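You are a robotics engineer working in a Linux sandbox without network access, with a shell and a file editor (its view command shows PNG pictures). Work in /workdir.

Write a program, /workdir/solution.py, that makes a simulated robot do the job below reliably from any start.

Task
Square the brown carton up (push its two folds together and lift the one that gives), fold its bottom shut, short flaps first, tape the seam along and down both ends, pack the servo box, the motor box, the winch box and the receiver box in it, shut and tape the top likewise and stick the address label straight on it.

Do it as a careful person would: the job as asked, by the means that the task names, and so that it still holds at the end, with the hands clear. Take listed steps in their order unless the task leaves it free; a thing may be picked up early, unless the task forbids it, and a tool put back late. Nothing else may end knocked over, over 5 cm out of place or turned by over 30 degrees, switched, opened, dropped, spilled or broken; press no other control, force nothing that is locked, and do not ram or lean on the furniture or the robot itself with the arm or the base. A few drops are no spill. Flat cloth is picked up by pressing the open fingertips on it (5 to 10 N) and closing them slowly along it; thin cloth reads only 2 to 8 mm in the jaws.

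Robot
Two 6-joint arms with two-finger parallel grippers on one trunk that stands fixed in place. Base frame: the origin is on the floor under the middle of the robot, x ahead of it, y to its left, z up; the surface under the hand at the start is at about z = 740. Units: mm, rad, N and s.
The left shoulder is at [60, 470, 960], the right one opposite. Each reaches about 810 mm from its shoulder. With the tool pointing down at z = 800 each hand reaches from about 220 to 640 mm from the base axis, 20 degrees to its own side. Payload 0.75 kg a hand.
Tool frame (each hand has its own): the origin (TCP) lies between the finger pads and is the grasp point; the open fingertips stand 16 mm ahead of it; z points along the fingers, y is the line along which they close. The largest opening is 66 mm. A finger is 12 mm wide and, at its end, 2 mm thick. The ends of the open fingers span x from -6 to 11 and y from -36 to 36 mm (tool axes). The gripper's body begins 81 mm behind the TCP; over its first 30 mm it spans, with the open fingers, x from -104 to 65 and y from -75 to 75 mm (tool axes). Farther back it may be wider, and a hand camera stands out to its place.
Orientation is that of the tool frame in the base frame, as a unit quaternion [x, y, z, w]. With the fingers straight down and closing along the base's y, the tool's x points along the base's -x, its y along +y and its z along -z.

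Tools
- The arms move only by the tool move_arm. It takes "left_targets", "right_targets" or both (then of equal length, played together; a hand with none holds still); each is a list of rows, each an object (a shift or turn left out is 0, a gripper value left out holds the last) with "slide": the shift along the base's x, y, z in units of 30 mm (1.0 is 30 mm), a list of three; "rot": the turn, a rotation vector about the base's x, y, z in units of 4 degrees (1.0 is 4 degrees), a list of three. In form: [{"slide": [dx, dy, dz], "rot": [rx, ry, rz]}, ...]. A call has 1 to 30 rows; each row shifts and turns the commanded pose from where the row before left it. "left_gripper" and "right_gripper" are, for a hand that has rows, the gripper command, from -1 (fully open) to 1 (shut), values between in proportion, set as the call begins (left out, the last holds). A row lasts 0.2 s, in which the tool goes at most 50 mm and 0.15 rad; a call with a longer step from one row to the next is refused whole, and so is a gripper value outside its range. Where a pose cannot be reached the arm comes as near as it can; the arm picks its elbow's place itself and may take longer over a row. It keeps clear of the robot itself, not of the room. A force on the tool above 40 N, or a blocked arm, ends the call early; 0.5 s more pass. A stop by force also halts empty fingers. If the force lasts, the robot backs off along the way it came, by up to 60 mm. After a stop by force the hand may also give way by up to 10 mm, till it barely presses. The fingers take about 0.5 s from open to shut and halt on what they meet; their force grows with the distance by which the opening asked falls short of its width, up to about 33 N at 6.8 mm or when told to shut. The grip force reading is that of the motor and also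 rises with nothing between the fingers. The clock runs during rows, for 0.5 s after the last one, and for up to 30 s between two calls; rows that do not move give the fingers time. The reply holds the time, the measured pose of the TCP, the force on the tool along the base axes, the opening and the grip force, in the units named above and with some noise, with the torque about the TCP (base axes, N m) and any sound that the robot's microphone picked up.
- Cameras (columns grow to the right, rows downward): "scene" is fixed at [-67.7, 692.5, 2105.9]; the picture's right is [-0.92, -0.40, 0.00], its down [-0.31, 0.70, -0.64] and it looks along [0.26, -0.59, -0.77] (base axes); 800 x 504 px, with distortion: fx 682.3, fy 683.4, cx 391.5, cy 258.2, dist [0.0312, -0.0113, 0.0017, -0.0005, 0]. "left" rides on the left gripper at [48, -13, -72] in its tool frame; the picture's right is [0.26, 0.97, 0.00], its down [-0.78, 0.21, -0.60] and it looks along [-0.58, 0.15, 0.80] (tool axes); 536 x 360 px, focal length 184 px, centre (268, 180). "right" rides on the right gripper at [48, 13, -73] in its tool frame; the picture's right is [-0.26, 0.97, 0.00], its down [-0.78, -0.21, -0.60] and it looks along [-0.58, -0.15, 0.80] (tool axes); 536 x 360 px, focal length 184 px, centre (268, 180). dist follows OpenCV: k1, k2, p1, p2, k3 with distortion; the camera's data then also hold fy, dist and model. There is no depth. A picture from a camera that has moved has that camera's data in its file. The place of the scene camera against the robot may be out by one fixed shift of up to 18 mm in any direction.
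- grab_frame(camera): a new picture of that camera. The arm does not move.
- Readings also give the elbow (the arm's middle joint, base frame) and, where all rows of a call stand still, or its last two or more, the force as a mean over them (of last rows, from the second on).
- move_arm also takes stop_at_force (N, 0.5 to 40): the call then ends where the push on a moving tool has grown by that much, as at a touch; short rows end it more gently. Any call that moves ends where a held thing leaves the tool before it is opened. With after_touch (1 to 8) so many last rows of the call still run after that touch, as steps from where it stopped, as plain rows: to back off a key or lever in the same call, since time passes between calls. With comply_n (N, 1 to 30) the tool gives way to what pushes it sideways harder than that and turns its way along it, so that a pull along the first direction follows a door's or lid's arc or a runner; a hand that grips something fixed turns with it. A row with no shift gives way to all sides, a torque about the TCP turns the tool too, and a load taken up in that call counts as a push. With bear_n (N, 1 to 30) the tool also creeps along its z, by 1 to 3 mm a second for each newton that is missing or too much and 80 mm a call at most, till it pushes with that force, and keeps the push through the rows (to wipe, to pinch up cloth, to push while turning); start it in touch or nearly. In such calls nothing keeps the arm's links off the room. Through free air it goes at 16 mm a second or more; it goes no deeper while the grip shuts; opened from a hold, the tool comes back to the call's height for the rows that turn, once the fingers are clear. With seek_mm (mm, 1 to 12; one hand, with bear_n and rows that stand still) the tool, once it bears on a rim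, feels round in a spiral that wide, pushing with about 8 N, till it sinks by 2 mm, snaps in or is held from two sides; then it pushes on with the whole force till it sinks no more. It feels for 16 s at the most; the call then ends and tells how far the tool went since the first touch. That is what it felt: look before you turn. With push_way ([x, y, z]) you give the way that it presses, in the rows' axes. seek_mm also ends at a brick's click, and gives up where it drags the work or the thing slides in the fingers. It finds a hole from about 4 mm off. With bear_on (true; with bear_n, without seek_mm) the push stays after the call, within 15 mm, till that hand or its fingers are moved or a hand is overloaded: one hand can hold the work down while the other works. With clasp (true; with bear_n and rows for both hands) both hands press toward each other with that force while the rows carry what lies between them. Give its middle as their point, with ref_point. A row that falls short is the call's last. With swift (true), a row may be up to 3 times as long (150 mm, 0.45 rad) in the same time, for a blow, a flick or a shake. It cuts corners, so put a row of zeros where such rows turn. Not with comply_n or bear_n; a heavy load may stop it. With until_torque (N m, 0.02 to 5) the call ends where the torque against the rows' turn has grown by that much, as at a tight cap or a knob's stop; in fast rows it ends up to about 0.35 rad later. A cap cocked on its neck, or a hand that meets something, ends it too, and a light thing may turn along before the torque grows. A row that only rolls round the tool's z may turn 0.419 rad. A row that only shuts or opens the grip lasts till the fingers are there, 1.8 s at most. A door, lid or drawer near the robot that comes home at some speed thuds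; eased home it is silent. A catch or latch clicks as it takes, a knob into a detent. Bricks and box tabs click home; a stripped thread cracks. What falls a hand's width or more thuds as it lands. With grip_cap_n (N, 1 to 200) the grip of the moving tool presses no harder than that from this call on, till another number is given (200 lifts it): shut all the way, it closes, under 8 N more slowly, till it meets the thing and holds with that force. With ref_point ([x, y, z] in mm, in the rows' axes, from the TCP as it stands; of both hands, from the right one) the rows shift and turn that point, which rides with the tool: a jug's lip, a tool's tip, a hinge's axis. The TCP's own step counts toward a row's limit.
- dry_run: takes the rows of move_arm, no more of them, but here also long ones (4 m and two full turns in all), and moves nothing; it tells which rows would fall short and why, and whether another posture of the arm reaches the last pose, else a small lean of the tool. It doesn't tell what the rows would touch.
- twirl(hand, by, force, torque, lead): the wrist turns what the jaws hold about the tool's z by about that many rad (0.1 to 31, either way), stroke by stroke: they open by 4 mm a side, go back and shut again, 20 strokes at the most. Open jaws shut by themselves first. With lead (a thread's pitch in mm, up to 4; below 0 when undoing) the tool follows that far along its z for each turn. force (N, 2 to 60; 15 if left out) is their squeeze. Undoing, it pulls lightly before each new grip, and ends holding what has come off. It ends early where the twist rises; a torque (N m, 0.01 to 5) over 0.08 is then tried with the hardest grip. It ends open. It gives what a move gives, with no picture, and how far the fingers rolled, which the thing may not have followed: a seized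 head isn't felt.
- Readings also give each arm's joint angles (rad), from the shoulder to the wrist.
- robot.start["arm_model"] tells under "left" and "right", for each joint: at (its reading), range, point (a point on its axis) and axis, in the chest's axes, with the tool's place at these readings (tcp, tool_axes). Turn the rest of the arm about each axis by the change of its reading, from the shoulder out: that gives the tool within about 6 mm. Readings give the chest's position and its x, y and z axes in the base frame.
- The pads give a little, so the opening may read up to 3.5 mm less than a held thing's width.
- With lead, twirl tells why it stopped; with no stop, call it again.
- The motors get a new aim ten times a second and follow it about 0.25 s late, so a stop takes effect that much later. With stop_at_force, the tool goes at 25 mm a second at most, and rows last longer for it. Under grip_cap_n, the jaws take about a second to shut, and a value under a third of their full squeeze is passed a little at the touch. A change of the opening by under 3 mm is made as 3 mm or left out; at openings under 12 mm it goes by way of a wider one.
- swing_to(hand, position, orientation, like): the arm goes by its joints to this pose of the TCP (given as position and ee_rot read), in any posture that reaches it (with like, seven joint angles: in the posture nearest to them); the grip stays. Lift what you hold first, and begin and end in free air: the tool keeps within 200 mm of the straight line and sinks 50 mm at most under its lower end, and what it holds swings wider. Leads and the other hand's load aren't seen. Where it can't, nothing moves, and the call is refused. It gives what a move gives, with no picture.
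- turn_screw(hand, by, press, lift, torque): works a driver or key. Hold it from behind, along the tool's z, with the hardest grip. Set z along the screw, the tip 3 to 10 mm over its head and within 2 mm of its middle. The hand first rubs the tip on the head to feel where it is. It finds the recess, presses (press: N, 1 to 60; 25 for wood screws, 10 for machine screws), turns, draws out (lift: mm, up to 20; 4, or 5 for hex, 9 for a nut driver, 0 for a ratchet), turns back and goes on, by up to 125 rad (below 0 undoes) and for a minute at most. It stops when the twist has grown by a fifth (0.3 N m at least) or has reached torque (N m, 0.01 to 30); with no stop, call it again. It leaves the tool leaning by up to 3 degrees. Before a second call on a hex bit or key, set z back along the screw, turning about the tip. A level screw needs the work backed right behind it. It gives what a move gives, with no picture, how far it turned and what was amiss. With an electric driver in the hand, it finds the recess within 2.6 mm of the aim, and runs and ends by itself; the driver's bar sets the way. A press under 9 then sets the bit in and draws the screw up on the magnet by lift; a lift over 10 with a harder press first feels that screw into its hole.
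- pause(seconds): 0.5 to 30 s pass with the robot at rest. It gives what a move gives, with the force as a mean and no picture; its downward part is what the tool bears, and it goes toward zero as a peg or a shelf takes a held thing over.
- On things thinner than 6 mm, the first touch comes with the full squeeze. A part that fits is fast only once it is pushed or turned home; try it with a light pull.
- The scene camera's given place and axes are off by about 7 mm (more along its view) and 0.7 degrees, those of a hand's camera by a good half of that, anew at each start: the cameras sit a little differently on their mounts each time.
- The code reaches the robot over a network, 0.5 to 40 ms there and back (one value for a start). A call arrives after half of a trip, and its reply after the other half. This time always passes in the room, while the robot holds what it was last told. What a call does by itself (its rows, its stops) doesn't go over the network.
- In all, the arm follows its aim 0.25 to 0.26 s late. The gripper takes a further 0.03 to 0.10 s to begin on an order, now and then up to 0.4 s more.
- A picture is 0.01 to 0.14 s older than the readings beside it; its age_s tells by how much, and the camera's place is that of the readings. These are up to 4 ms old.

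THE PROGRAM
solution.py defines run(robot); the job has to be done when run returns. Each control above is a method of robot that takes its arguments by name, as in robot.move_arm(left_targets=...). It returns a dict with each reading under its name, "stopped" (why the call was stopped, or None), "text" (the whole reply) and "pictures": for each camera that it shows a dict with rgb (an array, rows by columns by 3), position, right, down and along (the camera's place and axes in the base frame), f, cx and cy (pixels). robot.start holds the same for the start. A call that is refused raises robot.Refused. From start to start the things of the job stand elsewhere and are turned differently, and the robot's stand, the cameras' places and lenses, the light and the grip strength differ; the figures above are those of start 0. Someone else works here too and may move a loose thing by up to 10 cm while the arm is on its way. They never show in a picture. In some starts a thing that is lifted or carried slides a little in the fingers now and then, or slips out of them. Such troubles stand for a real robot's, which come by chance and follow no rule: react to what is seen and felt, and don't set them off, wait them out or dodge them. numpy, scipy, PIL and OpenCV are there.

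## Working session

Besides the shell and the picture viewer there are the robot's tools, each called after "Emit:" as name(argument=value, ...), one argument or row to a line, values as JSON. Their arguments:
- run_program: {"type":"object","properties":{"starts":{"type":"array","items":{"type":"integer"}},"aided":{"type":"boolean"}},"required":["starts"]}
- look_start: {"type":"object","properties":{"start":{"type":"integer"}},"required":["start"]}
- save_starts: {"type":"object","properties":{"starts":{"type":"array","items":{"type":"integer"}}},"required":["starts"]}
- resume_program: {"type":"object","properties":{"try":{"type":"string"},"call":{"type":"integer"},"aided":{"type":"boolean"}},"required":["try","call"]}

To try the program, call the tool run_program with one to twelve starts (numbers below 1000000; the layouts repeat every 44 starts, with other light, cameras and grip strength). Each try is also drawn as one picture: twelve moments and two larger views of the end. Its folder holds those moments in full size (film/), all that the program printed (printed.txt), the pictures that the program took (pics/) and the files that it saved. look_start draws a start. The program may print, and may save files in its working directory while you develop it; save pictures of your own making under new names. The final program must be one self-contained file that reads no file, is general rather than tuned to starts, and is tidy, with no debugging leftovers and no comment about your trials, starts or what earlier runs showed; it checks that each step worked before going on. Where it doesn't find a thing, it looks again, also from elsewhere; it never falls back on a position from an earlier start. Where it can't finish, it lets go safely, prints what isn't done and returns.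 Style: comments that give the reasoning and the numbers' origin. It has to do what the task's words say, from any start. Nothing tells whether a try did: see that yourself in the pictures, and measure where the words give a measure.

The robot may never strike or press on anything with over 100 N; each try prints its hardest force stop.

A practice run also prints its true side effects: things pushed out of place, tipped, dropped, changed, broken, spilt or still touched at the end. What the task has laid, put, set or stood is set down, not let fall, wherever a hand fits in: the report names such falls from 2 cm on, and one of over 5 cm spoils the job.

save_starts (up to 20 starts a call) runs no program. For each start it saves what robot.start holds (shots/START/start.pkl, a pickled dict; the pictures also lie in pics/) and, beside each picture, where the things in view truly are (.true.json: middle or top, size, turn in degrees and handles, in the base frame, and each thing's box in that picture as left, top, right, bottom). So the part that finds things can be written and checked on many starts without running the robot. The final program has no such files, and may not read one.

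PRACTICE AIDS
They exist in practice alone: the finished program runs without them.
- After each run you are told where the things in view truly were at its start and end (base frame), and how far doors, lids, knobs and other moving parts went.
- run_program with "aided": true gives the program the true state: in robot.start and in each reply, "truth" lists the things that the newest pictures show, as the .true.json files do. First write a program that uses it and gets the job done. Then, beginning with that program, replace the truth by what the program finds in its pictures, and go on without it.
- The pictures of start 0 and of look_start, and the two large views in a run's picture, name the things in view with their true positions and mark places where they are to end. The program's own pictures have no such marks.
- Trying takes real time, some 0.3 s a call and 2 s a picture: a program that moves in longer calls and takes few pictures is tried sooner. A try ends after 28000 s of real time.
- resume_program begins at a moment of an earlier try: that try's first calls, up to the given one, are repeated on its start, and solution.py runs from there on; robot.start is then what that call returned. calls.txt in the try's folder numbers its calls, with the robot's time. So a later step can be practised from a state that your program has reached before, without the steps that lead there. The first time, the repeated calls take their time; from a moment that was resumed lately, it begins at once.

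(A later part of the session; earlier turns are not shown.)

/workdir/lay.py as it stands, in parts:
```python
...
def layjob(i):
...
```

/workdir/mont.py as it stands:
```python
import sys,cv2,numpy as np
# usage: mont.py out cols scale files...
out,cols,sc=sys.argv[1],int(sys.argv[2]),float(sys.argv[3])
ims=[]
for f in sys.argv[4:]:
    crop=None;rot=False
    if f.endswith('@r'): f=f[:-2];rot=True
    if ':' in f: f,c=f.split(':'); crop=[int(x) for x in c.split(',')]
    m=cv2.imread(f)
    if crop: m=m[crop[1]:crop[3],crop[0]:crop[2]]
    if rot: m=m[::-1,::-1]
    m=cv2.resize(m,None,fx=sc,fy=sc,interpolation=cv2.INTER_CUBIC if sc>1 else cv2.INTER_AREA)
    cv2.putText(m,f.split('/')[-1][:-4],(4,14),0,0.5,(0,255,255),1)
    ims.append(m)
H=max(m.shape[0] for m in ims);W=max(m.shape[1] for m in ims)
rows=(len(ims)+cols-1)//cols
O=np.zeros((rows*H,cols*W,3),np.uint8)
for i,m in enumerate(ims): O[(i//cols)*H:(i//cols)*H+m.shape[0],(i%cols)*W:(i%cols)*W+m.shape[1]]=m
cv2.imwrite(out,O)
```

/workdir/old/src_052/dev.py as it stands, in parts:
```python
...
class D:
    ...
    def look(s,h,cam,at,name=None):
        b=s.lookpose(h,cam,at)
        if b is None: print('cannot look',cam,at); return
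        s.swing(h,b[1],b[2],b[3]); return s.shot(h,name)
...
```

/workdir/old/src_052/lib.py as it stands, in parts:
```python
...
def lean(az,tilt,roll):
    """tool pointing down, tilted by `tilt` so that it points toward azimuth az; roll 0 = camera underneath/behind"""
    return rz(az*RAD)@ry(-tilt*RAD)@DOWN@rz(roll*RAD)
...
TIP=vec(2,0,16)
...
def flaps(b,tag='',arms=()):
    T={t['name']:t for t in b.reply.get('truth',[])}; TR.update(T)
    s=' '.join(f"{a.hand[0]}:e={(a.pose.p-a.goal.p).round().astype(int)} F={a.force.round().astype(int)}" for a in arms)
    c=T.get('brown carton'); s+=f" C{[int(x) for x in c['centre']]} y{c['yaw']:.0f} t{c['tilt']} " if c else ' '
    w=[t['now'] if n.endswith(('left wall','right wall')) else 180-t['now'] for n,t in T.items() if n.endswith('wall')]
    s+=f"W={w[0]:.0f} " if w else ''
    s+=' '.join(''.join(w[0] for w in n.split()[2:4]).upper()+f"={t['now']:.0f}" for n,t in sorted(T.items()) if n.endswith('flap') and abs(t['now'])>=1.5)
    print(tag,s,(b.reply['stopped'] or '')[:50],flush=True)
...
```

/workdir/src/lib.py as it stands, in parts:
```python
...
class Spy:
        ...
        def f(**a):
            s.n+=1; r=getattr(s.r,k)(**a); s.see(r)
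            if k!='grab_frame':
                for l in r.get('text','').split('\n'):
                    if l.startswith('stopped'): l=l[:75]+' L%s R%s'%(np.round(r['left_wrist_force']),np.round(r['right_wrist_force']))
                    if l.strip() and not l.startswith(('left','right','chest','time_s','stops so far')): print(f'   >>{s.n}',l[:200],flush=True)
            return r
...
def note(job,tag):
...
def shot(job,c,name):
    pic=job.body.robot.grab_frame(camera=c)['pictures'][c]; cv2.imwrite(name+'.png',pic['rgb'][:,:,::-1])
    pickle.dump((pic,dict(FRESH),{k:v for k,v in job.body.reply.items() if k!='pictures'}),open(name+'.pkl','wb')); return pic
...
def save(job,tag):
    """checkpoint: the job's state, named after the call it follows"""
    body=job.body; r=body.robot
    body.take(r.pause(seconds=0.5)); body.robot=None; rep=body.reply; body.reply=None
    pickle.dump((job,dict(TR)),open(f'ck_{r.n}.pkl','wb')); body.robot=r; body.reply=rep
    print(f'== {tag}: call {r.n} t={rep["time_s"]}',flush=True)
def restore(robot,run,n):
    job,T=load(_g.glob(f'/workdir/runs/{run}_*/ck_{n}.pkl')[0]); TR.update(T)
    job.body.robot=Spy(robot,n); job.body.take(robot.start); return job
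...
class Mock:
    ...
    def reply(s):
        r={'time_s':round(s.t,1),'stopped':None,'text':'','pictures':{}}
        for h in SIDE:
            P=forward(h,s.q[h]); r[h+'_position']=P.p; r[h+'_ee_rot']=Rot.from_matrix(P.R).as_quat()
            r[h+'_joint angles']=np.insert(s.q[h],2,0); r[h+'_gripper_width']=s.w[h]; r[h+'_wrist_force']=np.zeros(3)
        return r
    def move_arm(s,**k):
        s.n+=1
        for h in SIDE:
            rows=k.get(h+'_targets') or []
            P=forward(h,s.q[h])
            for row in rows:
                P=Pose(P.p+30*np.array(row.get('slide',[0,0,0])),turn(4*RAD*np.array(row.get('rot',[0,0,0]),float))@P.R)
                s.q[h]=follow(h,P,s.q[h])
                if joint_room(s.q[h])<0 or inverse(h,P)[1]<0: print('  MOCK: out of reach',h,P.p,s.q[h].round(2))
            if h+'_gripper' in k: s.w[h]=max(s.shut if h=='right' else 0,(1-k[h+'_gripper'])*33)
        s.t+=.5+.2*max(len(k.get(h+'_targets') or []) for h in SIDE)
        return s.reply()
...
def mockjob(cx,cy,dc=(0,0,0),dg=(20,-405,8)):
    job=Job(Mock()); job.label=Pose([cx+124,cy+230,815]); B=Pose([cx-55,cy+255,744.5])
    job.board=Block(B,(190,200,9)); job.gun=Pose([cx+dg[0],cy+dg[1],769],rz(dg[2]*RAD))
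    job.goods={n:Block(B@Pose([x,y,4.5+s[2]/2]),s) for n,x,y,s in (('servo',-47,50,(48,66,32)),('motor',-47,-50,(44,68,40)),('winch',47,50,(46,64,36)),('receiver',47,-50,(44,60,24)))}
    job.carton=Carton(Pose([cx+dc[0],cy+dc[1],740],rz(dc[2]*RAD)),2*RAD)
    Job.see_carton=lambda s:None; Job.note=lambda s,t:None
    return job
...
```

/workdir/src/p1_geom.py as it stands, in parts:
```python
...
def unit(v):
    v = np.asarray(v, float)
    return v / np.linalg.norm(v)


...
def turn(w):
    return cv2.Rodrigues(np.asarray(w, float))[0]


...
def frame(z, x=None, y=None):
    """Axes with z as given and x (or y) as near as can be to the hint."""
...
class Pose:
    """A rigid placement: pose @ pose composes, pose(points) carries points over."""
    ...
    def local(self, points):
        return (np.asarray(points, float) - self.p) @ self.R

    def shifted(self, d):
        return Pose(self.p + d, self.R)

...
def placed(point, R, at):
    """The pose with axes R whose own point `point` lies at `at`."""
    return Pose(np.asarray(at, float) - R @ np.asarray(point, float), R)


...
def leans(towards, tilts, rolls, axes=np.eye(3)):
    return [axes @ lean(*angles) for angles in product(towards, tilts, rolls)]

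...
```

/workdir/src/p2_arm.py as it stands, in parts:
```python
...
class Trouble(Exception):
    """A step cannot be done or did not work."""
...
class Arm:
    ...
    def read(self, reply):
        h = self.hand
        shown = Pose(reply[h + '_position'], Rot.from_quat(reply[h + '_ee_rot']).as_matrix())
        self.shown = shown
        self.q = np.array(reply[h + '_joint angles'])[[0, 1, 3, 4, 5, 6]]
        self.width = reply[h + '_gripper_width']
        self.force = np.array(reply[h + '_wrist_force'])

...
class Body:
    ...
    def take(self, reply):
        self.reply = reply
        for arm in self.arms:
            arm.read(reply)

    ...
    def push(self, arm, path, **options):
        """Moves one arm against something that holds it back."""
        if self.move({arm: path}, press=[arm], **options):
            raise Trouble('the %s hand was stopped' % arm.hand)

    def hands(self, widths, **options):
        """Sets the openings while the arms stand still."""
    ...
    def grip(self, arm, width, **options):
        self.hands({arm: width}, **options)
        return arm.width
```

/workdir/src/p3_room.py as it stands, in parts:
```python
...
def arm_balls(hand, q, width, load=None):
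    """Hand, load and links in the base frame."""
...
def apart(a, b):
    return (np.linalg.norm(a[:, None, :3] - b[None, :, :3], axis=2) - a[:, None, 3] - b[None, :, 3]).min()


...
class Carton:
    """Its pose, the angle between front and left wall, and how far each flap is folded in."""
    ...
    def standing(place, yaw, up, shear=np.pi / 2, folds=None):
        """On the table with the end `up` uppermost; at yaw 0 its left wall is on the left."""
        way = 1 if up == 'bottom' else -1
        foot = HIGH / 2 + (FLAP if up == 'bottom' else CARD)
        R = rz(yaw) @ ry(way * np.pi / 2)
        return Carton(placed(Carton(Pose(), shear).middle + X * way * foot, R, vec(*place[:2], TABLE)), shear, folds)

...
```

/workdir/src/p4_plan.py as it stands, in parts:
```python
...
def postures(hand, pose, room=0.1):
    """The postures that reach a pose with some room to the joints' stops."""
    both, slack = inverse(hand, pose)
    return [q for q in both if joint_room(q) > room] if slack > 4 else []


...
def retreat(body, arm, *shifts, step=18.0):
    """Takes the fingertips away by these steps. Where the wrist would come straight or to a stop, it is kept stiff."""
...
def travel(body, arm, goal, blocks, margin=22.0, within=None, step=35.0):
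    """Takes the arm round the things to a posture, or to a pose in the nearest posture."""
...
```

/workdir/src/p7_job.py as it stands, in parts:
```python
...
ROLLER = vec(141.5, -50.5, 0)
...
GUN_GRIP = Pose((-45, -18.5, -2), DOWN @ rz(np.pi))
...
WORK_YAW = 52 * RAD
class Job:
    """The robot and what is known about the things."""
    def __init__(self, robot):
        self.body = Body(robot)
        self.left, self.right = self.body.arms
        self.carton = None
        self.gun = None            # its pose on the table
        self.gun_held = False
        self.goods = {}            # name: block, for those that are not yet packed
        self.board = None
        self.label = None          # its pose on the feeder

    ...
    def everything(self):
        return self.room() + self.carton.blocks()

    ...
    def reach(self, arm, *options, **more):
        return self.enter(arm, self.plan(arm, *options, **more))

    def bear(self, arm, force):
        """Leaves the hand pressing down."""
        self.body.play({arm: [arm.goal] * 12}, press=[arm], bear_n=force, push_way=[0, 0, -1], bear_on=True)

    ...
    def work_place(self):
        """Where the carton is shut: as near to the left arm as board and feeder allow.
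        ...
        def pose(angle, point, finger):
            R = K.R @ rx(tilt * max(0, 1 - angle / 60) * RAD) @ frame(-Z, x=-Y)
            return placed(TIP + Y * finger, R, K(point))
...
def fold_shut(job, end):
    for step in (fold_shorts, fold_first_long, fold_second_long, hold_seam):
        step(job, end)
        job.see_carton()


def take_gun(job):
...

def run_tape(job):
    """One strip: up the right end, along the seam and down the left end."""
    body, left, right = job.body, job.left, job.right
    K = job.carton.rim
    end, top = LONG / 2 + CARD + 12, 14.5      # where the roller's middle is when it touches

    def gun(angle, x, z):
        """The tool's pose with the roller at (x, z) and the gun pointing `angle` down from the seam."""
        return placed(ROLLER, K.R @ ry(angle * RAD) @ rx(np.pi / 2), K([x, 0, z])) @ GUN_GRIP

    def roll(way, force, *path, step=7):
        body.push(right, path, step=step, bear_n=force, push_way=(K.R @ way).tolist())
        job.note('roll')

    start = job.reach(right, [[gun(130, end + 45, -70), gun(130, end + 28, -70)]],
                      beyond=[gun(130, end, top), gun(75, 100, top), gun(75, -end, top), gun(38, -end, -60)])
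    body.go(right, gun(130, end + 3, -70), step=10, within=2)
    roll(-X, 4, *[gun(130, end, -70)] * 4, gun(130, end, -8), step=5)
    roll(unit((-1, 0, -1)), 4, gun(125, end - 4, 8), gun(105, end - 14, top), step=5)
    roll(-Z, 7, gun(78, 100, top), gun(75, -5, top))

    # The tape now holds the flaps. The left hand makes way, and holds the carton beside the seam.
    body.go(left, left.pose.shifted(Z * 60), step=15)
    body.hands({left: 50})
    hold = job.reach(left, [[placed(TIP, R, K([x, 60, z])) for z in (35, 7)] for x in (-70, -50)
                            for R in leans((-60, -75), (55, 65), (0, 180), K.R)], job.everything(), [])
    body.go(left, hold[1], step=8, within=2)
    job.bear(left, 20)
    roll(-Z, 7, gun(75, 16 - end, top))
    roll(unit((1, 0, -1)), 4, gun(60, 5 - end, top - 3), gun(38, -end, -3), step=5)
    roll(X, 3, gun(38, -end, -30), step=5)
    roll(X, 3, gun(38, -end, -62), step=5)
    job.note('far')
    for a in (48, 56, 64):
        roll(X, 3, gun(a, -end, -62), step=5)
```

Emit:
resume_program(
  try="069_start1",
  call=133,
  aided=true,
)

```text
start 1: the program ran to its end; ended at 297 s after 64 calls; force stops 0; side effects: post carton is still touched; post carton back bottom is still touched; post carton front bottom is still touched; post gun is still touched; picture: runs/071_start1/film.png
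truly, at the start (base frame, mm): brown carton middle [395.0, -148.0, 742.0], turned -90.0 degrees; servo box middle [289.0, 159.0, 765.0], turned -96.0 degrees; brown carton inside top [350.0, -148.0, 828.0], turned -90.0 degrees; motor box middle [279.0, 59.0, 769.0], turned -96.0 degrees; winch box middle [382.0, 149.0, 767.0], turned -96.0 degrees; receiver box middle [372.0, 50.0, 761.0], turned -96.0 degrees; address label middle [519.0, 82.0, 815.0], turned -90.0 degrees; goods board middle [331.0, 104.0, 744.0], turned -96.0 degrees; brown carton back wall middle [395.0, -318.0, 752.0], turned to 178.0 degrees (shut 90.0, open 0.0); brown carton back bottom flap middle [301.0, -318.0, 752.0], turned to 0.0 degrees (shut 90.0, open 0.0); brown carton left wall middle [395.0, -113.0, 749.0], turned to 2.0 degrees (shut 90.0, open 0.0); brown carton front bottom flap middle [301.0, -148.0, 742.0], turned to 0.0 degrees (shut 90.0, open 0.0); brown carton left bottom flap middle [305.0, -113.0, 749.0], turned to 0.0 degrees (shut 90.0, open 0.0); brown carton right wall middle [395.0, -353.0, 745.0], turned to 2.0 degrees (shut 90.0, open 0.0); brown carton right bottom flap middle [305.0, -353.0, 745.0], turned to -0.0 degrees (shut 90.0, open 0.0); brown carton back top flap middle [489.0, -318.0, 752.0], turned to 0.0 degrees (shut 90.0, open 0.0)
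truly, at the end (base frame, mm): brown carton middle [257.0, -207.0, 876.0], turned -47.0 degrees; servo box middle [289.0, 160.0, 765.0], turned -96.0 degrees; winch box middle [382.0, 150.0, 767.0], turned -96.0 degrees; address label middle [519.0, 82.0, 815.0], turned -90.0 degrees; brown carton left bottom flap middle [266.0, -87.0, 923.0], turned to 89.7 degrees (shut 90.0, open 0.0); brown carton left wall middle [235.0, -57.0, 876.0], turned to 91.6 degrees (shut 90.0, open 0.0); red tape gun middle [360.0, -180.0, 1040.0], turned -47.0 degrees; brown carton back bottom flap middle [349.0, -114.0, 927.0], turned to 89.9 degrees (shut 90.0, open 0.0); brown carton front bottom flap middle [288.0, -177.0, 927.0], turned to 89.6 degrees (shut 90.0, open 0.0); brown carton back wall middle [380.0, -84.0, 876.0], turned to 88.4 degrees (shut 90.0, open 0.0); brown carton right bottom flap middle [371.0, -204.0, 923.0], turned to 89.7 degrees (shut 90.0, open 0.0); brown carton left top flap middle [235.0, -57.0, 786.0], turned to 0.6 degrees (shut 90.0, open 0.0); brown carton front top flap middle [258.0, -205.0, 783.0], turned to 2.6 degrees (shut 90.0, open 0.0); brown carton right wall middle [402.0, -234.0, 876.0], turned to 91.6 degrees (shut 90.0, open 0.0); brown carton right top flap middle [402.0, -234.0, 786.0], turned to -0.0 degrees (shut 90.0, open 0.0); goods board middle [331.0, 105.0, 744.0], turned -96.0 degrees
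truly, parts that move: brown carton back wall turns from 90 (shut) to 0 (open) degrees: 178 at the start, 87.9 to 178 on the way, 88.4 at the end; brown carton back bottom flap turns from 90 (shut) to 0 (open) degrees: 0 at the start, -0.7 to 90.3 on the way, 89.9 at the end; brown carton left wall turns from 90 (shut) to 0 (open) degrees: 2 at the start, 2 to 92.1 on the way, 91.6 at the end; brown carton front bottom flap turns from 90 (shut) to 0 (open) degrees: 0 at the start, -0.9 to 90.3 on the way, 89.6 at the end; brown carton left bottom flap turns from 90 (shut) to 0 (open) degrees: 0 at the start, 0 to 95.7 on the way, 89.7 at the end; brown carton right wall turns from 90 (shut) to 0 (open) degrees: 2 at the start, 2 to 92.1 on the way, 91.6 at the end; brown carton right bottom flap turns from 90 (shut) to 0 (open) degrees: -0 at the start, -0 to 107 on the way, 89.7 at the end; brown carton back top flap turns from 90 (shut) to 0 (open) degrees: 0 at the start, -1.8 to 1.8 on the way, -1.4 at the end
   left room 15 (-108, 45, -90) slack 97 q5 1.1
  138 half L[-70,84,21] F[7,7,10] R[2,-11,-29] F[1,0,6] C[316,-143,876] yaw 41 pitch 90 W92 lb=95 bb=33 rb=107
  see C[316,-143,877] yaw 41 pitch 90 W92 ft=2 lb=89 bb=75 rb=88
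   right room 15 (71, 30, 0) slack 256 q5 0.8
  149 entered L[-74,73,-16] F[6,7,16] R[-51,-121,68] F[0,2,5] C[316,-143,877] yaw 42 pitch 89 W92 ft=2 lb=90 bb=85 rb=89
  151 half L[-74,72,-19] F[8,7,17] R[-52,-40,51] F[2,-15,1] C[318,-143,877] yaw 43 pitch 90 W92 ft=2 fb=43 lb=90 bb=90 rb=90
  154 down L[-73,70,-20] F[7,7,16] R[-53,-20,4] F[3,-6,15] C[317,-145,876] yaw 43 pitch 90 W92 ft=3 fb=90 lb=90 bt=-2 bb=90 rb=90
  see C[320,-143,876] yaw 43 pitch 90 W92 fb=90 lb=90 bb=53 rb=90
== second: call 158 t=226.9
   left room 15 (-47, 35, 180) slack 115 q5 0.8
  164 held L[-91,0,7] F[-3,-1,21] R[-56,-18,5] F[3,-3,15] C[320,-143,876] yaw 43 pitch 90 W92 fb=90 lb=90 bb=90 rb=90
  see C[318,-145,876] yaw 43 pitch 90 W92 ft=2 fb=90 lb=90 bb=90 rb=90
== held: call 168 t=245.8
== gun: call 181 t=266.9
   right room 15 (43, 90, 40) slack 266 q5 -1.2
   >>192 heard: rip
  192 roll roller [138.  13. -16.] beta 125 L[-91,-1,8] F[-5,2,18] R[272,20,113] F[6,1,-14] C[318,-145,876] yaw 43 pitch 90 W92 ft=3 fb=90 lb=90 bb=90 rb=90
  194 roll roller [137.  11.  -9.] beta 94 L[-91,-1,8] F[-5,2,19] R[184,20,175] F[13,9,-7] C[318,-145,876] yaw 43 pitch 90 W92 ft=3 fb=90 lb=90 bb=90 rb=90
   >>196 heard: rip
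   >>197 stopped in row 1 (right hand): the arm was blocked; the commanded pose is n L[-1.  2.  4.] R[ 1. -3.  3.]
TROUBLE the right hand was stopped ["run_tape(job); job.see_carton(); save(job,'taped'); shot(job,'scene','end')", 'roll(-Z, 7, gun(78, 100, top), gun(75, -5, top))', 'body.push(right, path, step=step, bear_n=force, push_way=(K.R @ way).tolist())']
```

```bash
cd /workdir
python3 - <<'E'
s=open('src/p7_job.py').read()
a=s.index('def run_tape')
new='''def run_tape(job):
    """One strip: up the right end, along the seam and down the left end.

    The gun twists in the jaws like a spring. Held aslant to the card, it evens out the roller's push.
    """
    body, left, right = job.body, job.left, job.right
    K = job.carton.rim
    end, top = LONG / 2 + CARD + 12, 14.5      # where the roller's middle is when it touches

    def gun(angle, x, z):
        """The tool's pose with the roller at (x, z) and the gun pointing `angle` down from the seam."""
        return placed(ROLLER, K.R @ ry(angle * RAD) @ rx(np.pi / 2), K([x, 0, z])) @ job.gun_grip

    def roll(way, force, *path, step=7):
        body.push(right, path, step=step, bear_n=force, push_way=(K.R @ way).tolist())
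        job.note('roll')

    def free(*path, step=6):
        right.lag = np.zeros(6)
        if body.go(right, *path, step=step):
            raise Trouble('the tape gun was stopped')
        job.note('free')

    start = job.reach(right, [[gun(130, end + 45, -70), gun(130, end + 28, -70)]],
                      beyond=[gun(130, end, top), gun(112, 100, top), gun(112, -end, top), gun(30, -end, -60)])
    body.go(right, gun(130, end + 3, -70), step=10, within=2)
    roll(-X, 4, *[gun(130, end, -70)] * 4, gun(130, end, 0), step=5)
    free(gun(126, end + 2, top), gun(118, end - 8, top + 6), gun(112, end - 22, top + 2))
    roll(-Z, 6, *[gun(112, end - 22, top)] * 4, gun(112, -20, top))

    # The tape now holds the flaps. The left hand makes way, and holds the carton beside the seam.
    body.go(left, left.pose.shifted(Z * 60), step=15)
    body.hands({left: 0})
    hold = job.reach(left, [[placed(TIP, R, K([x, 62, z])) for z in (35, 7)] for x in (-70, -50)
                            for R in leans((-60, -75, -90), (45, 55, 65), (0, 90, 180, 270), K.R)], job.everything(), [])
    body.go(left, hold[1], step=8, within=2)
    job.bear(left, 20)
    roll(-Z, 6, gun(112, 22 - end, top))
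    save(job, 'top')
    free(gun(95, 14 - end, top + 3), gun(60, -end, top + 3), gun(34, -end - 5, 2), gun(30, -end - 2, -8))
    roll(X, 3, *[gun(30, -end, -8)] * 4, gun(30, -end, -30), step=5)
    roll(X, 3, gun(30, -end, -58), step=5)
    save(job, 'far')
    for a in (44, 54, 62):
        roll(X, 3, gun(a, -end, -58), step=5)
'''
s=s[:a]+new
s=s.replace("        self.gun_held = False\n","        self.gun_held = False\n        self.gun_grip = GUN_GRIP   # the tool's pose in the gun's frame\n")
open('src/p7_job.py','w').write(s)
s=open('src/lib.py').read()
s+='''def true_gun(job):
    job.body.robot.grab_frame(camera='scene'); t=FRESH['red tape gun']; T=job.right.pose
    G=T@GUN_GRIP.inv(); d=G.local(t['centre'])-G.local(t['handles'][0]); d=unit(rz(-np.arctan2(16.7,93))@d)
    G=Pose(t['centre'],G.R@turn(np.cross(X,d))); job.gun_grip=G.inv()@T
    print('  gun grip',job.gun_grip.p.round(),'turn',(np.cross(X,d)/RAD).round(1))
'''
open('src/lib.py','w').write(s)
E
cat > k5.py <<'E'
from lay import *
import lib
lib.save=lambda *a:None
for i in (1,3,8):
    job,T=layjob(i); print('#',i)
    job.carton=Carton.standing(job.work_place(),WORK_YAW if i>1 else 43*RAD,'bottom')
    for h,p in (('left',(330,200,1080)),('right',(380,-400,1050))):
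        job.body.robot.q[h]=postures(h,Pose(p,DOWN))[0]
    job.body.take(job.body.robot.reply())
    try:
        fold_shut(job,'bottom'); job.body.robot.shut=22; take_gun(job); run_tape(job)
    except Trouble as e: print('TROUBLE',e)
E
python3 k5.py
cat > solution.py <<'E'
import sys; sys.path.insert(0,'/workdir/src'); from lib import *
import traceback
Job.see_carton=true_carton
def run(robot):
    job=restore(robot,'071',181)
    try:
        true_gun(job)
        run_tape(job); job.see_carton(); save(job,'taped'); shot(job,'scene','end')
    except Trouble as e: print('TROUBLE',e,[f.line for f in traceback.extract_tb(e.__traceback__)[:3]])
E
```

```text
# 1
   right room 15 (43, 25, 0) slack 145 q5 1.0
   left room 13 (-47, 45, 90) slack 99 q5 0.7
   left room 15 (-107, 45, -90) slack 81 q5 1.1
   right room 15 (73, 30, 0) slack 259 q5 0.9
   left room 15 (-47, 35, 180) slack 95 q5 0.8
   right room 15 (43, 90, 40) slack 247 q5 -1.2
   left room 14 (-107, 45, 0) slack 78 q5 1.0
# 3
   right room 15 (52, 25, 0) slack 127 q5 1.1
   left room 13 (-38, 45, 90) slack 96 q5 0.8
   left room 15 (-98, 45, -90) slack 125 q5 0.9
   right room 15 (67, 30, 0) slack 253 q5 0.8
   left room 15 (-50, 35, -180) slack 104 q5 0.8
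   right room 15 (52, 90, 40) slack 190 q5 -1.2
   left room 14 (-98, 45, 0) slack 97 q5 0.8
# 8
   right room 15 (52, 25, 0) slack 74 q5 1.2
   left room 13 (-38, 45, 90) slack 58 q5 0.8
   left room 15 (-98, 45, -90) slack 55 q5 1.1
   right room 15 (52, 30, 0) slack 215 q5 0.8
   left room 13 (-62, 45, 0) slack 90 q5 0.6
   right room 15 (52, 90, 40) slack 98 q5 -1.1
   left room 14 (-98, 45, 0) slack 48 q5 1.0
```

```bash
cd /workdir; python3 - <<'E'
s=open('src/lib.py').read()
s=s.replace("        s.t+=.5+.2*max(","""        if getattr(s,'job',None):
            B=[arm_balls(a.hand,s.q[a.hand],round(s.w[a.hand]),a.load) for a in s.job.body.arms]; d=apart(*B)
            if d<12: print('  MOCK: arms',round(d),'apart at',s.n)
        s.t+=.5+.2*max(""")
s=s.replace("    Job.see_carton=lambda s:None;","    job.body.robot.job=job; Job.see_carton=lambda s:None;")
open('src/lib.py','w').write(s)
E
python3 k5.py | grep -v room
```

```text
# 1
# 3
# 8
```

Emit:
resume_program(
  try="071_start1",
  call=181,
  aided=true,
)

```text
start 1: the program ran to its end; ended at 346 s after 53 calls; force stops 0; side effects: post carton back bottom is still touched; post gun is still touched; picture: runs/072_start1/film.png
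truly, at the start (base frame, mm): brown carton middle [395.0, -148.0, 742.0], turned -90.0 degrees; servo box middle [289.0, 159.0, 765.0], turned -96.0 degrees; brown carton inside top [350.0, -148.0, 828.0], turned -90.0 degrees; motor box middle [279.0, 59.0, 769.0], turned -96.0 degrees; winch box middle [382.0, 149.0, 767.0], turned -96.0 degrees; receiver box middle [372.0, 50.0, 761.0], turned -96.0 degrees; address label middle [519.0, 82.0, 815.0], turned -90.0 degrees; goods board middle [331.0, 104.0, 744.0], turned -96.0 degrees; brown carton back wall middle [395.0, -318.0, 752.0], turned to 178.0 degrees (shut 90.0, open 0.0); brown carton back bottom flap middle [301.0, -318.0, 752.0], turned to 0.0 degrees (shut 90.0, open 0.0); brown carton left wall middle [395.0, -113.0, 749.0], turned to 2.0 degrees (shut 90.0, open 0.0); brown carton front bottom flap middle [301.0, -148.0, 742.0], turned to 0.0 degrees (shut 90.0, open 0.0); brown carton left bottom flap middle [305.0, -113.0, 749.0], turned to 0.0 degrees (shut 90.0, open 0.0); brown carton right wall middle [395.0, -353.0, 745.0], turned to 2.0 degrees (shut 90.0, open 0.0); brown carton right bottom flap middle [305.0, -353.0, 745.0], turned to -0.0 degrees (shut 90.0, open 0.0); brown carton back top flap middle [489.0, -318.0, 752.0], turned to 0.0 degrees (shut 90.0, open 0.0)
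truly, at the end (base frame, mm): brown carton middle [260.0, -204.0, 876.0], turned -47.0 degrees; servo box middle [289.0, 160.0, 765.0], turned -96.0 degrees; brown carton inside top [323.0, -145.0, 921.0], turned -47.0 degrees; winch box middle [382.0, 150.0, 767.0], turned -96.0 degrees; address label middle [519.0, 82.0, 815.0], turned -90.0 degrees; brown carton left bottom flap middle [269.0, -85.0, 923.0], turned to 90.0 degrees (shut 90.0, open 0.0); red tape gun middle [200.0, -21.0, 1009.0], turned -42.0 degrees; brown carton back bottom flap middle [352.0, -111.0, 927.0], turned to 90.3 degrees (shut 90.0, open 0.0); brown carton back wall middle [383.0, -82.0, 876.0], turned to 88.5 degrees (shut 90.0, open 0.0); brown carton left wall middle [238.0, -54.0, 876.0], turned to 91.6 degrees (shut 90.0, open 0.0); brown carton front bottom flap middle [291.0, -174.0, 927.0], turned to 90.2 degrees (shut 90.0, open 0.0); brown carton right bottom flap middle [375.0, -201.0, 923.0], turned to 90.0 degrees (shut 90.0, open 0.0); brown carton left top flap middle [238.0, -54.0, 786.0], turned to 0.6 degrees (shut 90.0, open 0.0); brown carton right wall middle [405.0, -232.0, 876.0], turned to 91.6 degrees (shut 90.0, open 0.0); brown carton front top flap middle [260.0, -204.0, 783.0], turned to -0.1 degrees (shut 90.0, open 0.0); goods board middle [331.0, 105.0, 744.0], turned -96.0 degrees
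truly, parts that move: brown carton back wall turns from 90 (shut) to 0 (open) degrees: 178 at the start, 87.9 to 178 on the way, 88.5 at the end; brown carton back bottom flap turns from 90 (shut) to 0 (open) degrees: 0 at the start, -0.7 to 90.3 on the way, 90.3 at the end; brown carton left wall turns from 90 (shut) to 0 (open) degrees: 2 at the start, 2 to 92.1 on the way, 91.6 at the end; brown carton front bottom flap turns from 90 (shut) to 0 (open) degrees: 0 at the start, -0.9 to 90.3 on the way, 90.2 at the end; brown carton left bottom flap turns from 90 (shut) to 0 (open) degrees: 0 at the start, 0 to 95.7 on the way, 90 at the end; brown carton right wall turns from 90 (shut) to 0 (open) degrees: 2 at the start, 2 to 92.1 on the way, 91.6 at the end; brown carton right bottom flap turns from 90 (shut) to 0 (open) degrees: -0 at the start, -0 to 107 on the way, 90 at the end; brown carton back top flap turns from 90 (shut) to 0 (open) degrees: 0 at the start, -1.8 to 1.8 on the way, 1.2 at the end
  gun grip [-46. -21.  -1.] turn [-0.   1.4  0.3]
   right room 15 (44, 89, 40) slack 265 q5 -1.2
   >>196 heard: rip, rip
  196 roll roller [137.  10.  -9.] beta 125 L[-91,-1,8] F[-6,3,19] R[270,19,121] F[6,1,-14] C[318,-145,876] yaw 43 pitch 90 W92 ft=3 fb=90 lb=90 bb=90 rb=90
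  198 free roller [99.  5. 28.] beta 113 L[-90,-1,7] F[-6,2,19] R[204,19,184] F[8,8,-6] C[318,-145,876] yaw 43 pitch 90 W92 ft=3 fb=90 lb=90 bb=90 rb=90
   >>200 heard: rip, rip, rip, rip
  200 roll roller [-60.  -2.  13.] beta 128 L[-90,-2,7] F[-6,2,20] R[75,13,139] F[4,5,4] C[318,-145,876] yaw 43 pitch 90 W92 ft=3 fb=90 lb=90 bb=90 rb=90
   left room 14 (-107, 45, 0) slack 100 q5 1.0
   >>215 heard: rip, snap
  215 roll roller [-142.    3.    8.] beta 127 L[-63,54,10] F[5,0,24] R[-10,21,135] F[9,-6,12] C[321,-142,876] yaw 43 pitch 90 W92 fb=90 lb=90 bb=90 rb=90
== top: call 217 t=320.1
  219 free roller [-144.   13.  -27.] beta 32 L[-63,54,10] F[1,-1,24] R[-290,18,95] F[8,-4,-1] C[321,-142,876] yaw 43 pitch 90 W92 fb=90 lb=90 bb=90 rb=90
   >>221 heard: rip
  221 roll roller [-134.    9.  -49.] beta 32 L[-63,54,10] F[1,0,23] R[-280,12,73] F[-6,0,3] C[321,-143,876] yaw 43 pitch 90 W92 fb=90 lb=90 bb=90 rb=90
  223 roll roller [-135.    7.  -82.] beta 35 L[-63,54,10] F[2,0,24] R[-273,11,48] F[-7,0,2] C[321,-143,876] yaw 43 pitch 90 W92 fb=90 lb=90 bb=90 rb=90
== far: call 225 t=338.1
  226 roll roller [-138.    6.  -78.] beta 47 L[-63,54,10] F[0,1,24] R[-246,13,77] F[-14,5,-9] C[322,-143,876] yaw 43 pitch 90 W92 fb=90 lb=90 bb=90 rb=90
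  228 roll roller [-153.    4.  -73.] beta 59 L[-63,54,10] F[1,0,24] R[-227,13,100] F[-15,5,-6] C[322,-143,876] yaw 43 pitch 90 W92 fb=90 lb=90 bb=90 rb=90
  230 roll roller [-159.    3.  -67.] beta 66 L[-63,54,10] F[0,0,22] R[-211,13,112] F[-15,6,-6] C[322,-143,876] yaw 43 pitch 90 W92 fb=90 lb=90 bb=90 rb=90
  see C[322,-143,876] yaw 43 pitch 90 W92 fb=90 lb=90 bb=90 rb=90
== taped: call 233 t=345.5
```

```bash
cd /workdir; python3 mont.py /tmp/m.png 3 0.8 runs/072_start1/film/0[6-9]*.png runs/072_start1/film/1*.png; python3 mont.py /tmp/n.png 1 3 runs/072_start1/end.png:330,170,620,380; python3 -c "
import cv2; print(cv2.imread('runs/072_start1/film.png').shape)"
```

```text
(1000, 1280, 3)
```

View /tmp/m.png

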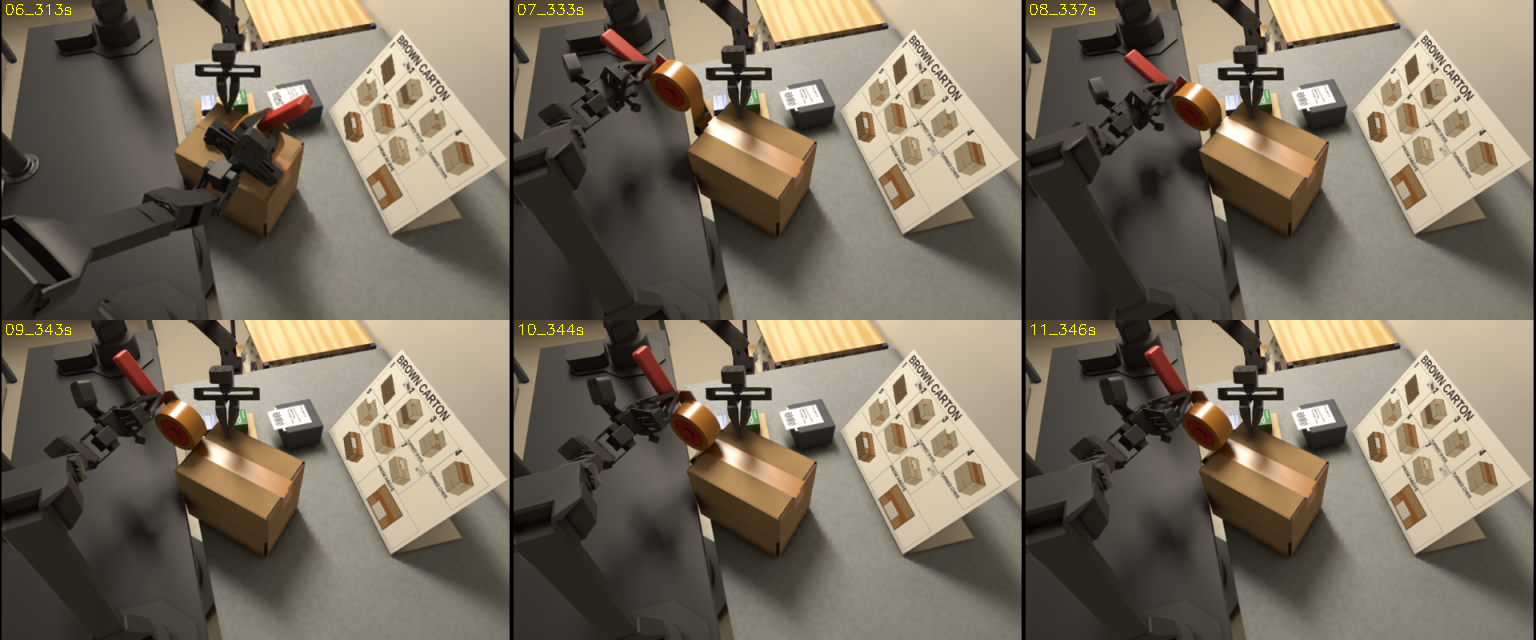

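View /tmp/n.png

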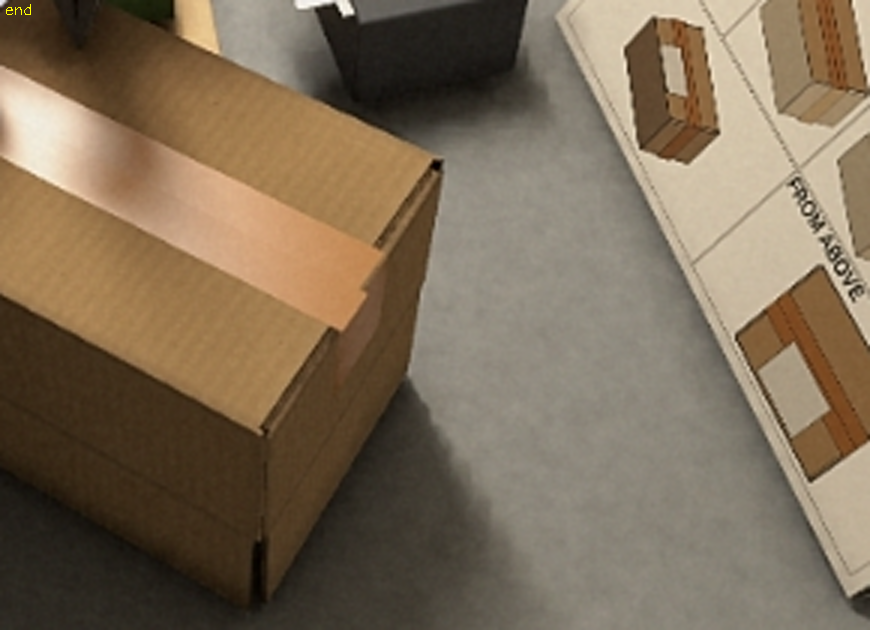

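```bash
cd /workdir
python3 - <<'E'
s=open('src/p7_job.py').read()
a=s.index('    def free(*path')
new='''    def free(*path):
        """Off the card; the push has left the arm's aim off, so each pose is reached before the next."""
        right.lag = np.zeros(6)
        for pose in path:
            if body.go(right, pose, step=7, within=3):
                raise Trouble('the tape gun was stopped')
        job.note('free')

    start = job.reach(right, [[gun(130, end + 45, -66), gun(130, end + 28, -66)]],
                      beyond=[gun(130, end, top), gun(86, 100, top), gun(86, -end, top), gun(30, -end, -60)])
    body.go(right, gun(130, end + 3, -66), step=10, within=2)
    roll(-X, 4, *[gun(130, end, -66)] * 4, gun(130, end, 4), step=5)
    free(gun(120, end + 3, top + 4), gun(86, end - 18, top + 3))
    roll(-Z, 5, *[gun(86, end - 18, top)] * 4, gun(86, -20, top))

    # The tape now holds the flaps. The left hand makes way, and holds the carton beside the seam.
    body.go(left, left.pose.shifted(Z * 60), step=15)
    body.hands({left: 0})
    hold = job.reach(left, [[placed(TIP, R, K([x, 62, z])) for z in (35, 7)] for x in (-70, -50)
                            for R in leans((-60, -75, -90), (45, 55, 65), (0, 90, 180, 270), K.R)], job.everything(), [])
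    body.go(left, hold[1], step=8, within=2)
    job.bear(left, 20)
    roll(-Z, 5, gun(86, 14 - end, top))
    save(job, 'top')
    free(gun(70, 8 - end, top + 4), gun(45, -end - 4, top), gun(30, -end - 3, -2))
    roll(X, 3, *[gun(30, -end, -2)] * 4, gun(30, -end, -52), step=5)
    save(job, 'far')
    for a in (44, 52, 60, 66):
        roll(X, 3, gun(a, -end, -52), step=5)
    save(job, 'cut')
    free(gun(60, -end - 25, -45), gun(60, -end - 40, 30))
    body.go(right, gun(75, -end - 40, 110), step=15)
    retreat(body, left, Z * 70)
    shot(job, 'scene', 'end')
    body.grip(left, OPEN)
    travel(body, right, gun(86, 100, 120), job.everything())
    look(job, left, K([-124, 0, -20]), 170, [(b, t) for b in (-20, 0, -40) for t in (50, 60, 70)], K.R)
    shot(job, 'left', 'wall')
'''
s=s[:a]+new
open('src/p7_job.py','w').write(s)
s=open('src/lib.py').read()
s+='''def look(job,arm,point,dist,views,axes=np.eye(3)):
    s=-SIDE[arm.hand]; M=Pose((48,13*s,-72),frame((-0.58,-0.15*s,0.8),x=(-0.26*s,0.97,0)))
    opts=[]
    for b,t in views:
        for r in (0,90,180,270):
            R=axes@lean(b,t,r); P=Pose(point-R[:,2]*dist,R)@M.inv(); opts.append([P,P])
    job.reach(arm,opts,job.everything(),[])
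'''
open('src/lib.py','w').write(s)
s=open('k5.py').read().replace("lib.save=","lib.shot=lib.save=")
open('k5.py','w').write(s)
E
python3 k5.py | grep -v room
```

```text
# 1
  MOCK: out of reach right [ 537.6 -593.9  893.5] [-0.2  0.2  2.1 -1.5  0.   3.6]
  MOCK: out of reach right [ 428.5 -223.5 1216.7] [ 0.6 -0.4  2.   3.2  0.  -3.1]
# 3
# 8
```

Emit:
resume_program(
  try="071_start1",
  call=181,
  aided=true,
)

```text
start 1: the program ran to its end; ended at 371 s after 79 calls; force stops 0; side effects: post gun is still touched; picture: runs/073_start1/film.png
truly, at the start (base frame, mm): brown carton middle [395.0, -148.0, 742.0], turned -90.0 degrees; servo box middle [289.0, 159.0, 765.0], turned -96.0 degrees; brown carton inside top [350.0, -148.0, 828.0], turned -90.0 degrees; motor box middle [279.0, 59.0, 769.0], turned -96.0 degrees; winch box middle [382.0, 149.0, 767.0], turned -96.0 degrees; receiver box middle [372.0, 50.0, 761.0], turned -96.0 degrees; address label middle [519.0, 82.0, 815.0], turned -90.0 degrees; goods board middle [331.0, 104.0, 744.0], turned -96.0 degrees; brown carton back wall middle [395.0, -318.0, 752.0], turned to 178.0 degrees (shut 90.0, open 0.0); brown carton back bottom flap middle [301.0, -318.0, 752.0], turned to 0.0 degrees (shut 90.0, open 0.0); brown carton left wall middle [395.0, -113.0, 749.0], turned to 2.0 degrees (shut 90.0, open 0.0); brown carton front bottom flap middle [301.0, -148.0, 742.0], turned to 0.0 degrees (shut 90.0, open 0.0); brown carton left bottom flap middle [305.0, -113.0, 749.0], turned to 0.0 degrees (shut 90.0, open 0.0); brown carton right wall middle [395.0, -353.0, 745.0], turned to 2.0 degrees (shut 90.0, open 0.0); brown carton right bottom flap middle [305.0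, -353.0, 745.0], turned to -0.0 degrees (shut 90.0, open 0.0); brown carton back top flap middle [489.0, -318.0, 752.0], turned to 0.0 degrees (shut 90.0, open 0.0)
truly, at the end (base frame, mm): brown carton middle [259.0, -205.0, 876.0], turned -47.0 degrees; servo box middle [289.0, 160.0, 765.0], turned -96.0 degrees; brown carton inside top [322.0, -146.0, 921.0], turned -47.0 degrees; motor box middle [278.0, 62.0, 769.0], turned -96.0 degrees; winch box middle [382.0, 150.0, 767.0], turned -96.0 degrees; receiver box middle [372.0, 51.0, 761.0], turned -96.0 degrees; red tape gun middle [415.0, -249.0, 1184.0], turned -36.0 degrees; brown carton left wall middle [237.0, -55.0, 876.0], turned to 91.5 degrees (shut 90.0, open 0.0); brown carton left bottom flap middle [267.0, -86.0, 923.0], turned to 90.0 degrees (shut 90.0, open 0.0); brown carton back bottom flap middle [351.0, -112.0, 927.0], turned to 90.3 degrees (shut 90.0, open 0.0); brown carton left top flap middle [237.0, -56.0, 787.0], turned to 0.6 degrees (shut 90.0, open 0.0); brown carton front bottom flap middle [290.0, -176.0, 927.0], turned to 90.2 degrees (shut 90.0, open 0.0); brown carton back wall middle [382.0, -83.0, 876.0], turned to 88.5 degrees (shut 90.0, open 0.0); brown carton back top flap middle [382.0, -83.0, 783.0], turned to 0.1 degrees (shut 90.0, open 0.0); goods board middle [331.0, 105.0, 744.0], turned -96.0 degrees; brown carton right bottom flap middle [373.0, -202.0, 923.0], turned to 90.0 degrees (shut 90.0, open 0.0)
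truly, parts that move: brown carton back wall turns from 90 (shut) to 0 (open) degrees: 178 at the start, 88.4 to 178 on the way, 88.5 at the end; brown carton back bottom flap turns from 90 (shut) to 0 (open) degrees: 0 at the start, 0 to 90.3 on the way, 90.3 at the end; brown carton left wall turns from 90 (shut) to 0 (open) degrees: 2 at the start, 2 to 91.5 on the way, 91.5 at the end; brown carton front bottom flap turns from 90 (shut) to 0 (open) degrees: 0 at the start, 0 to 90.3 on the way, 90.2 at the end; brown carton left bottom flap turns from 90 (shut) to 0 (open) degrees: 0 at the start, 0 to 90 on the way, 90 at the end; brown carton right wall turns from 90 (shut) to 0 (open) degrees: 2 at the start, 2 to 91.7 on the way, 91.5 at the end; brown carton right bottom flap turns from 90 (shut) to 0 (open) degrees: -0 at the start, -0 to 90 on the way, 90 at the end; brown carton back top flap turns from 90 (shut) to 0 (open) degrees: 0 at the start, 0 to 0.1 on the way, 0.1 at the end
  gun grip [-46. -21.  -1.] turn [-0.   1.4  0.3]
   right room 15 (44, 89, 40) slack 264 q5 -1.2
   >>193 heard: rip, rip
  193 roll roller [136.   7.  -4.] beta 125 L[-91,-1,8] F[-4,2,19] R[270,19,127] F[7,0,-13] C[319,-146,876] yaw 43 pitch 90 W92 ft=3 fb=90 lb=90 bb=90 rb=90
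  199 free roller [116.   3.  17.] beta 85 L[-90,-1,7] F[-5,2,19] R[133,17,206] F[2,-1,0] C[319,-146,876] yaw 43 pitch 90 W92 ft=3 fb=90 lb=90 bb=90 rb=90
   >>201 heard: rip, rip, rip, rip
  201 roll roller [-14.  12.  14.] beta 84 L[-90,-2,7] F[-5,2,19] R[-3,18,202] F[5,-6,6] C[319,-146,876] yaw 43 pitch 90 W92 ft=3 fb=90 lb=90 bb=90 rb=90
   left room 14 (-107, 45, 0) slack 100 q5 1.0
   >>211 heard: rip
   >>217 heard: rip, rip
  217 roll roller [-113.    8.   14.] beta 84 L[-67,62,10] F[3,1,23] R[-104,17,202] F[6,-5,7] C[320,-145,876] yaw 43 pitch 90 W92 fb=90 lb=90 bb=90 rb=90
== top: call 219 t=322.5
  226 free roller [-135.    0.   -9.] beta 32 L[-66,63,10] F[3,0,24] R[-283,16,115] F[10,-4,-2] C[320,-145,876] yaw 43 pitch 90 W92 fb=90 lb=90 bb=90 rb=90
   >>228 heard: rip
  228 roll roller [-133.   -3.  -67.] beta 36 L[-66,63,10] F[3,0,23] R[-273,11,66] F[-7,0,1] C[320,-144,876] yaw 43 pitch 90 W92 fb=90 lb=90 bb=90 rb=90
== far: call 230 t=337.9
  231 roll roller [-135.   -2.  -65.] beta 49 L[-67,63,10] F[1,-1,24] R[-240,14,94] F[-13,5,-9] C[320,-144,876] yaw 43 pitch 90 W92 fb=90 lb=90 bb=90 rb=90
  233 roll roller [-143.   -0.  -60.] beta 57 L[-66,63,10] F[2,-1,23] R[-223,13,113] F[-13,6,-7] C[320,-144,876] yaw 43 pitch 90 W92 fb=90 lb=90 bb=90 rb=90
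  235 roll roller [-150.    0.  -56.] beta 66 L[-66,63,10] F[0,0,23] R[-204,13,126] F[-13,6,-6] C[320,-144,876] yaw 43 pitch 90 W92 fb=90 lb=90 bb=90 rb=90
  237 roll roller [-155.   -1.  -53.] beta 71 L[-66,63,10] F[3,0,25] R[-190,13,133] F[-13,5,-4] C[320,-145,876] yaw 43 pitch 90 W92 fb=90 lb=90 bb=90 rb=90
== cut: call 239 t=346.4
   >>243 heard: snap
  243 free roller [-191.    1.   23.] beta 66 L[-67,63,10] F[2,-1,24] R[-244,17,205] F[-12,6,-6] C[320,-144,876] yaw 43 pitch 90 W92 fb=90 lb=90 bb=90 rb=90
   left room 15 (-131, 59, -102) slack 159 q5 1.2
  see C[320,-144,876] yaw 43 pitch 90 W92 fb=90 lb=90 bb=90 rb=90
== taped: call 259 t=371.0
```

```bash
cd /workdir; python3 mont.py /tmp/a.png 1 2.4 runs/073_start1/end.png:380,150,620,300; python3 mont.py /tmp/b.png 1 1.5 runs/073_start1/wall.png; python3 mont.py /tmp/m.png 2 1 /tmp/a.png /tmp/b.png; sed -n 238,245p runs/073_start1/calls.txt
```

```text
238 345.4 s grab_frame
239 346.4 s pause
240 348.1 s move_arm
241 348.8 s move_arm
242 351.8 s move_arm
243 352.5 s move_arm
244 352.5 s grab_frame
245 354.4 s move_arm
```

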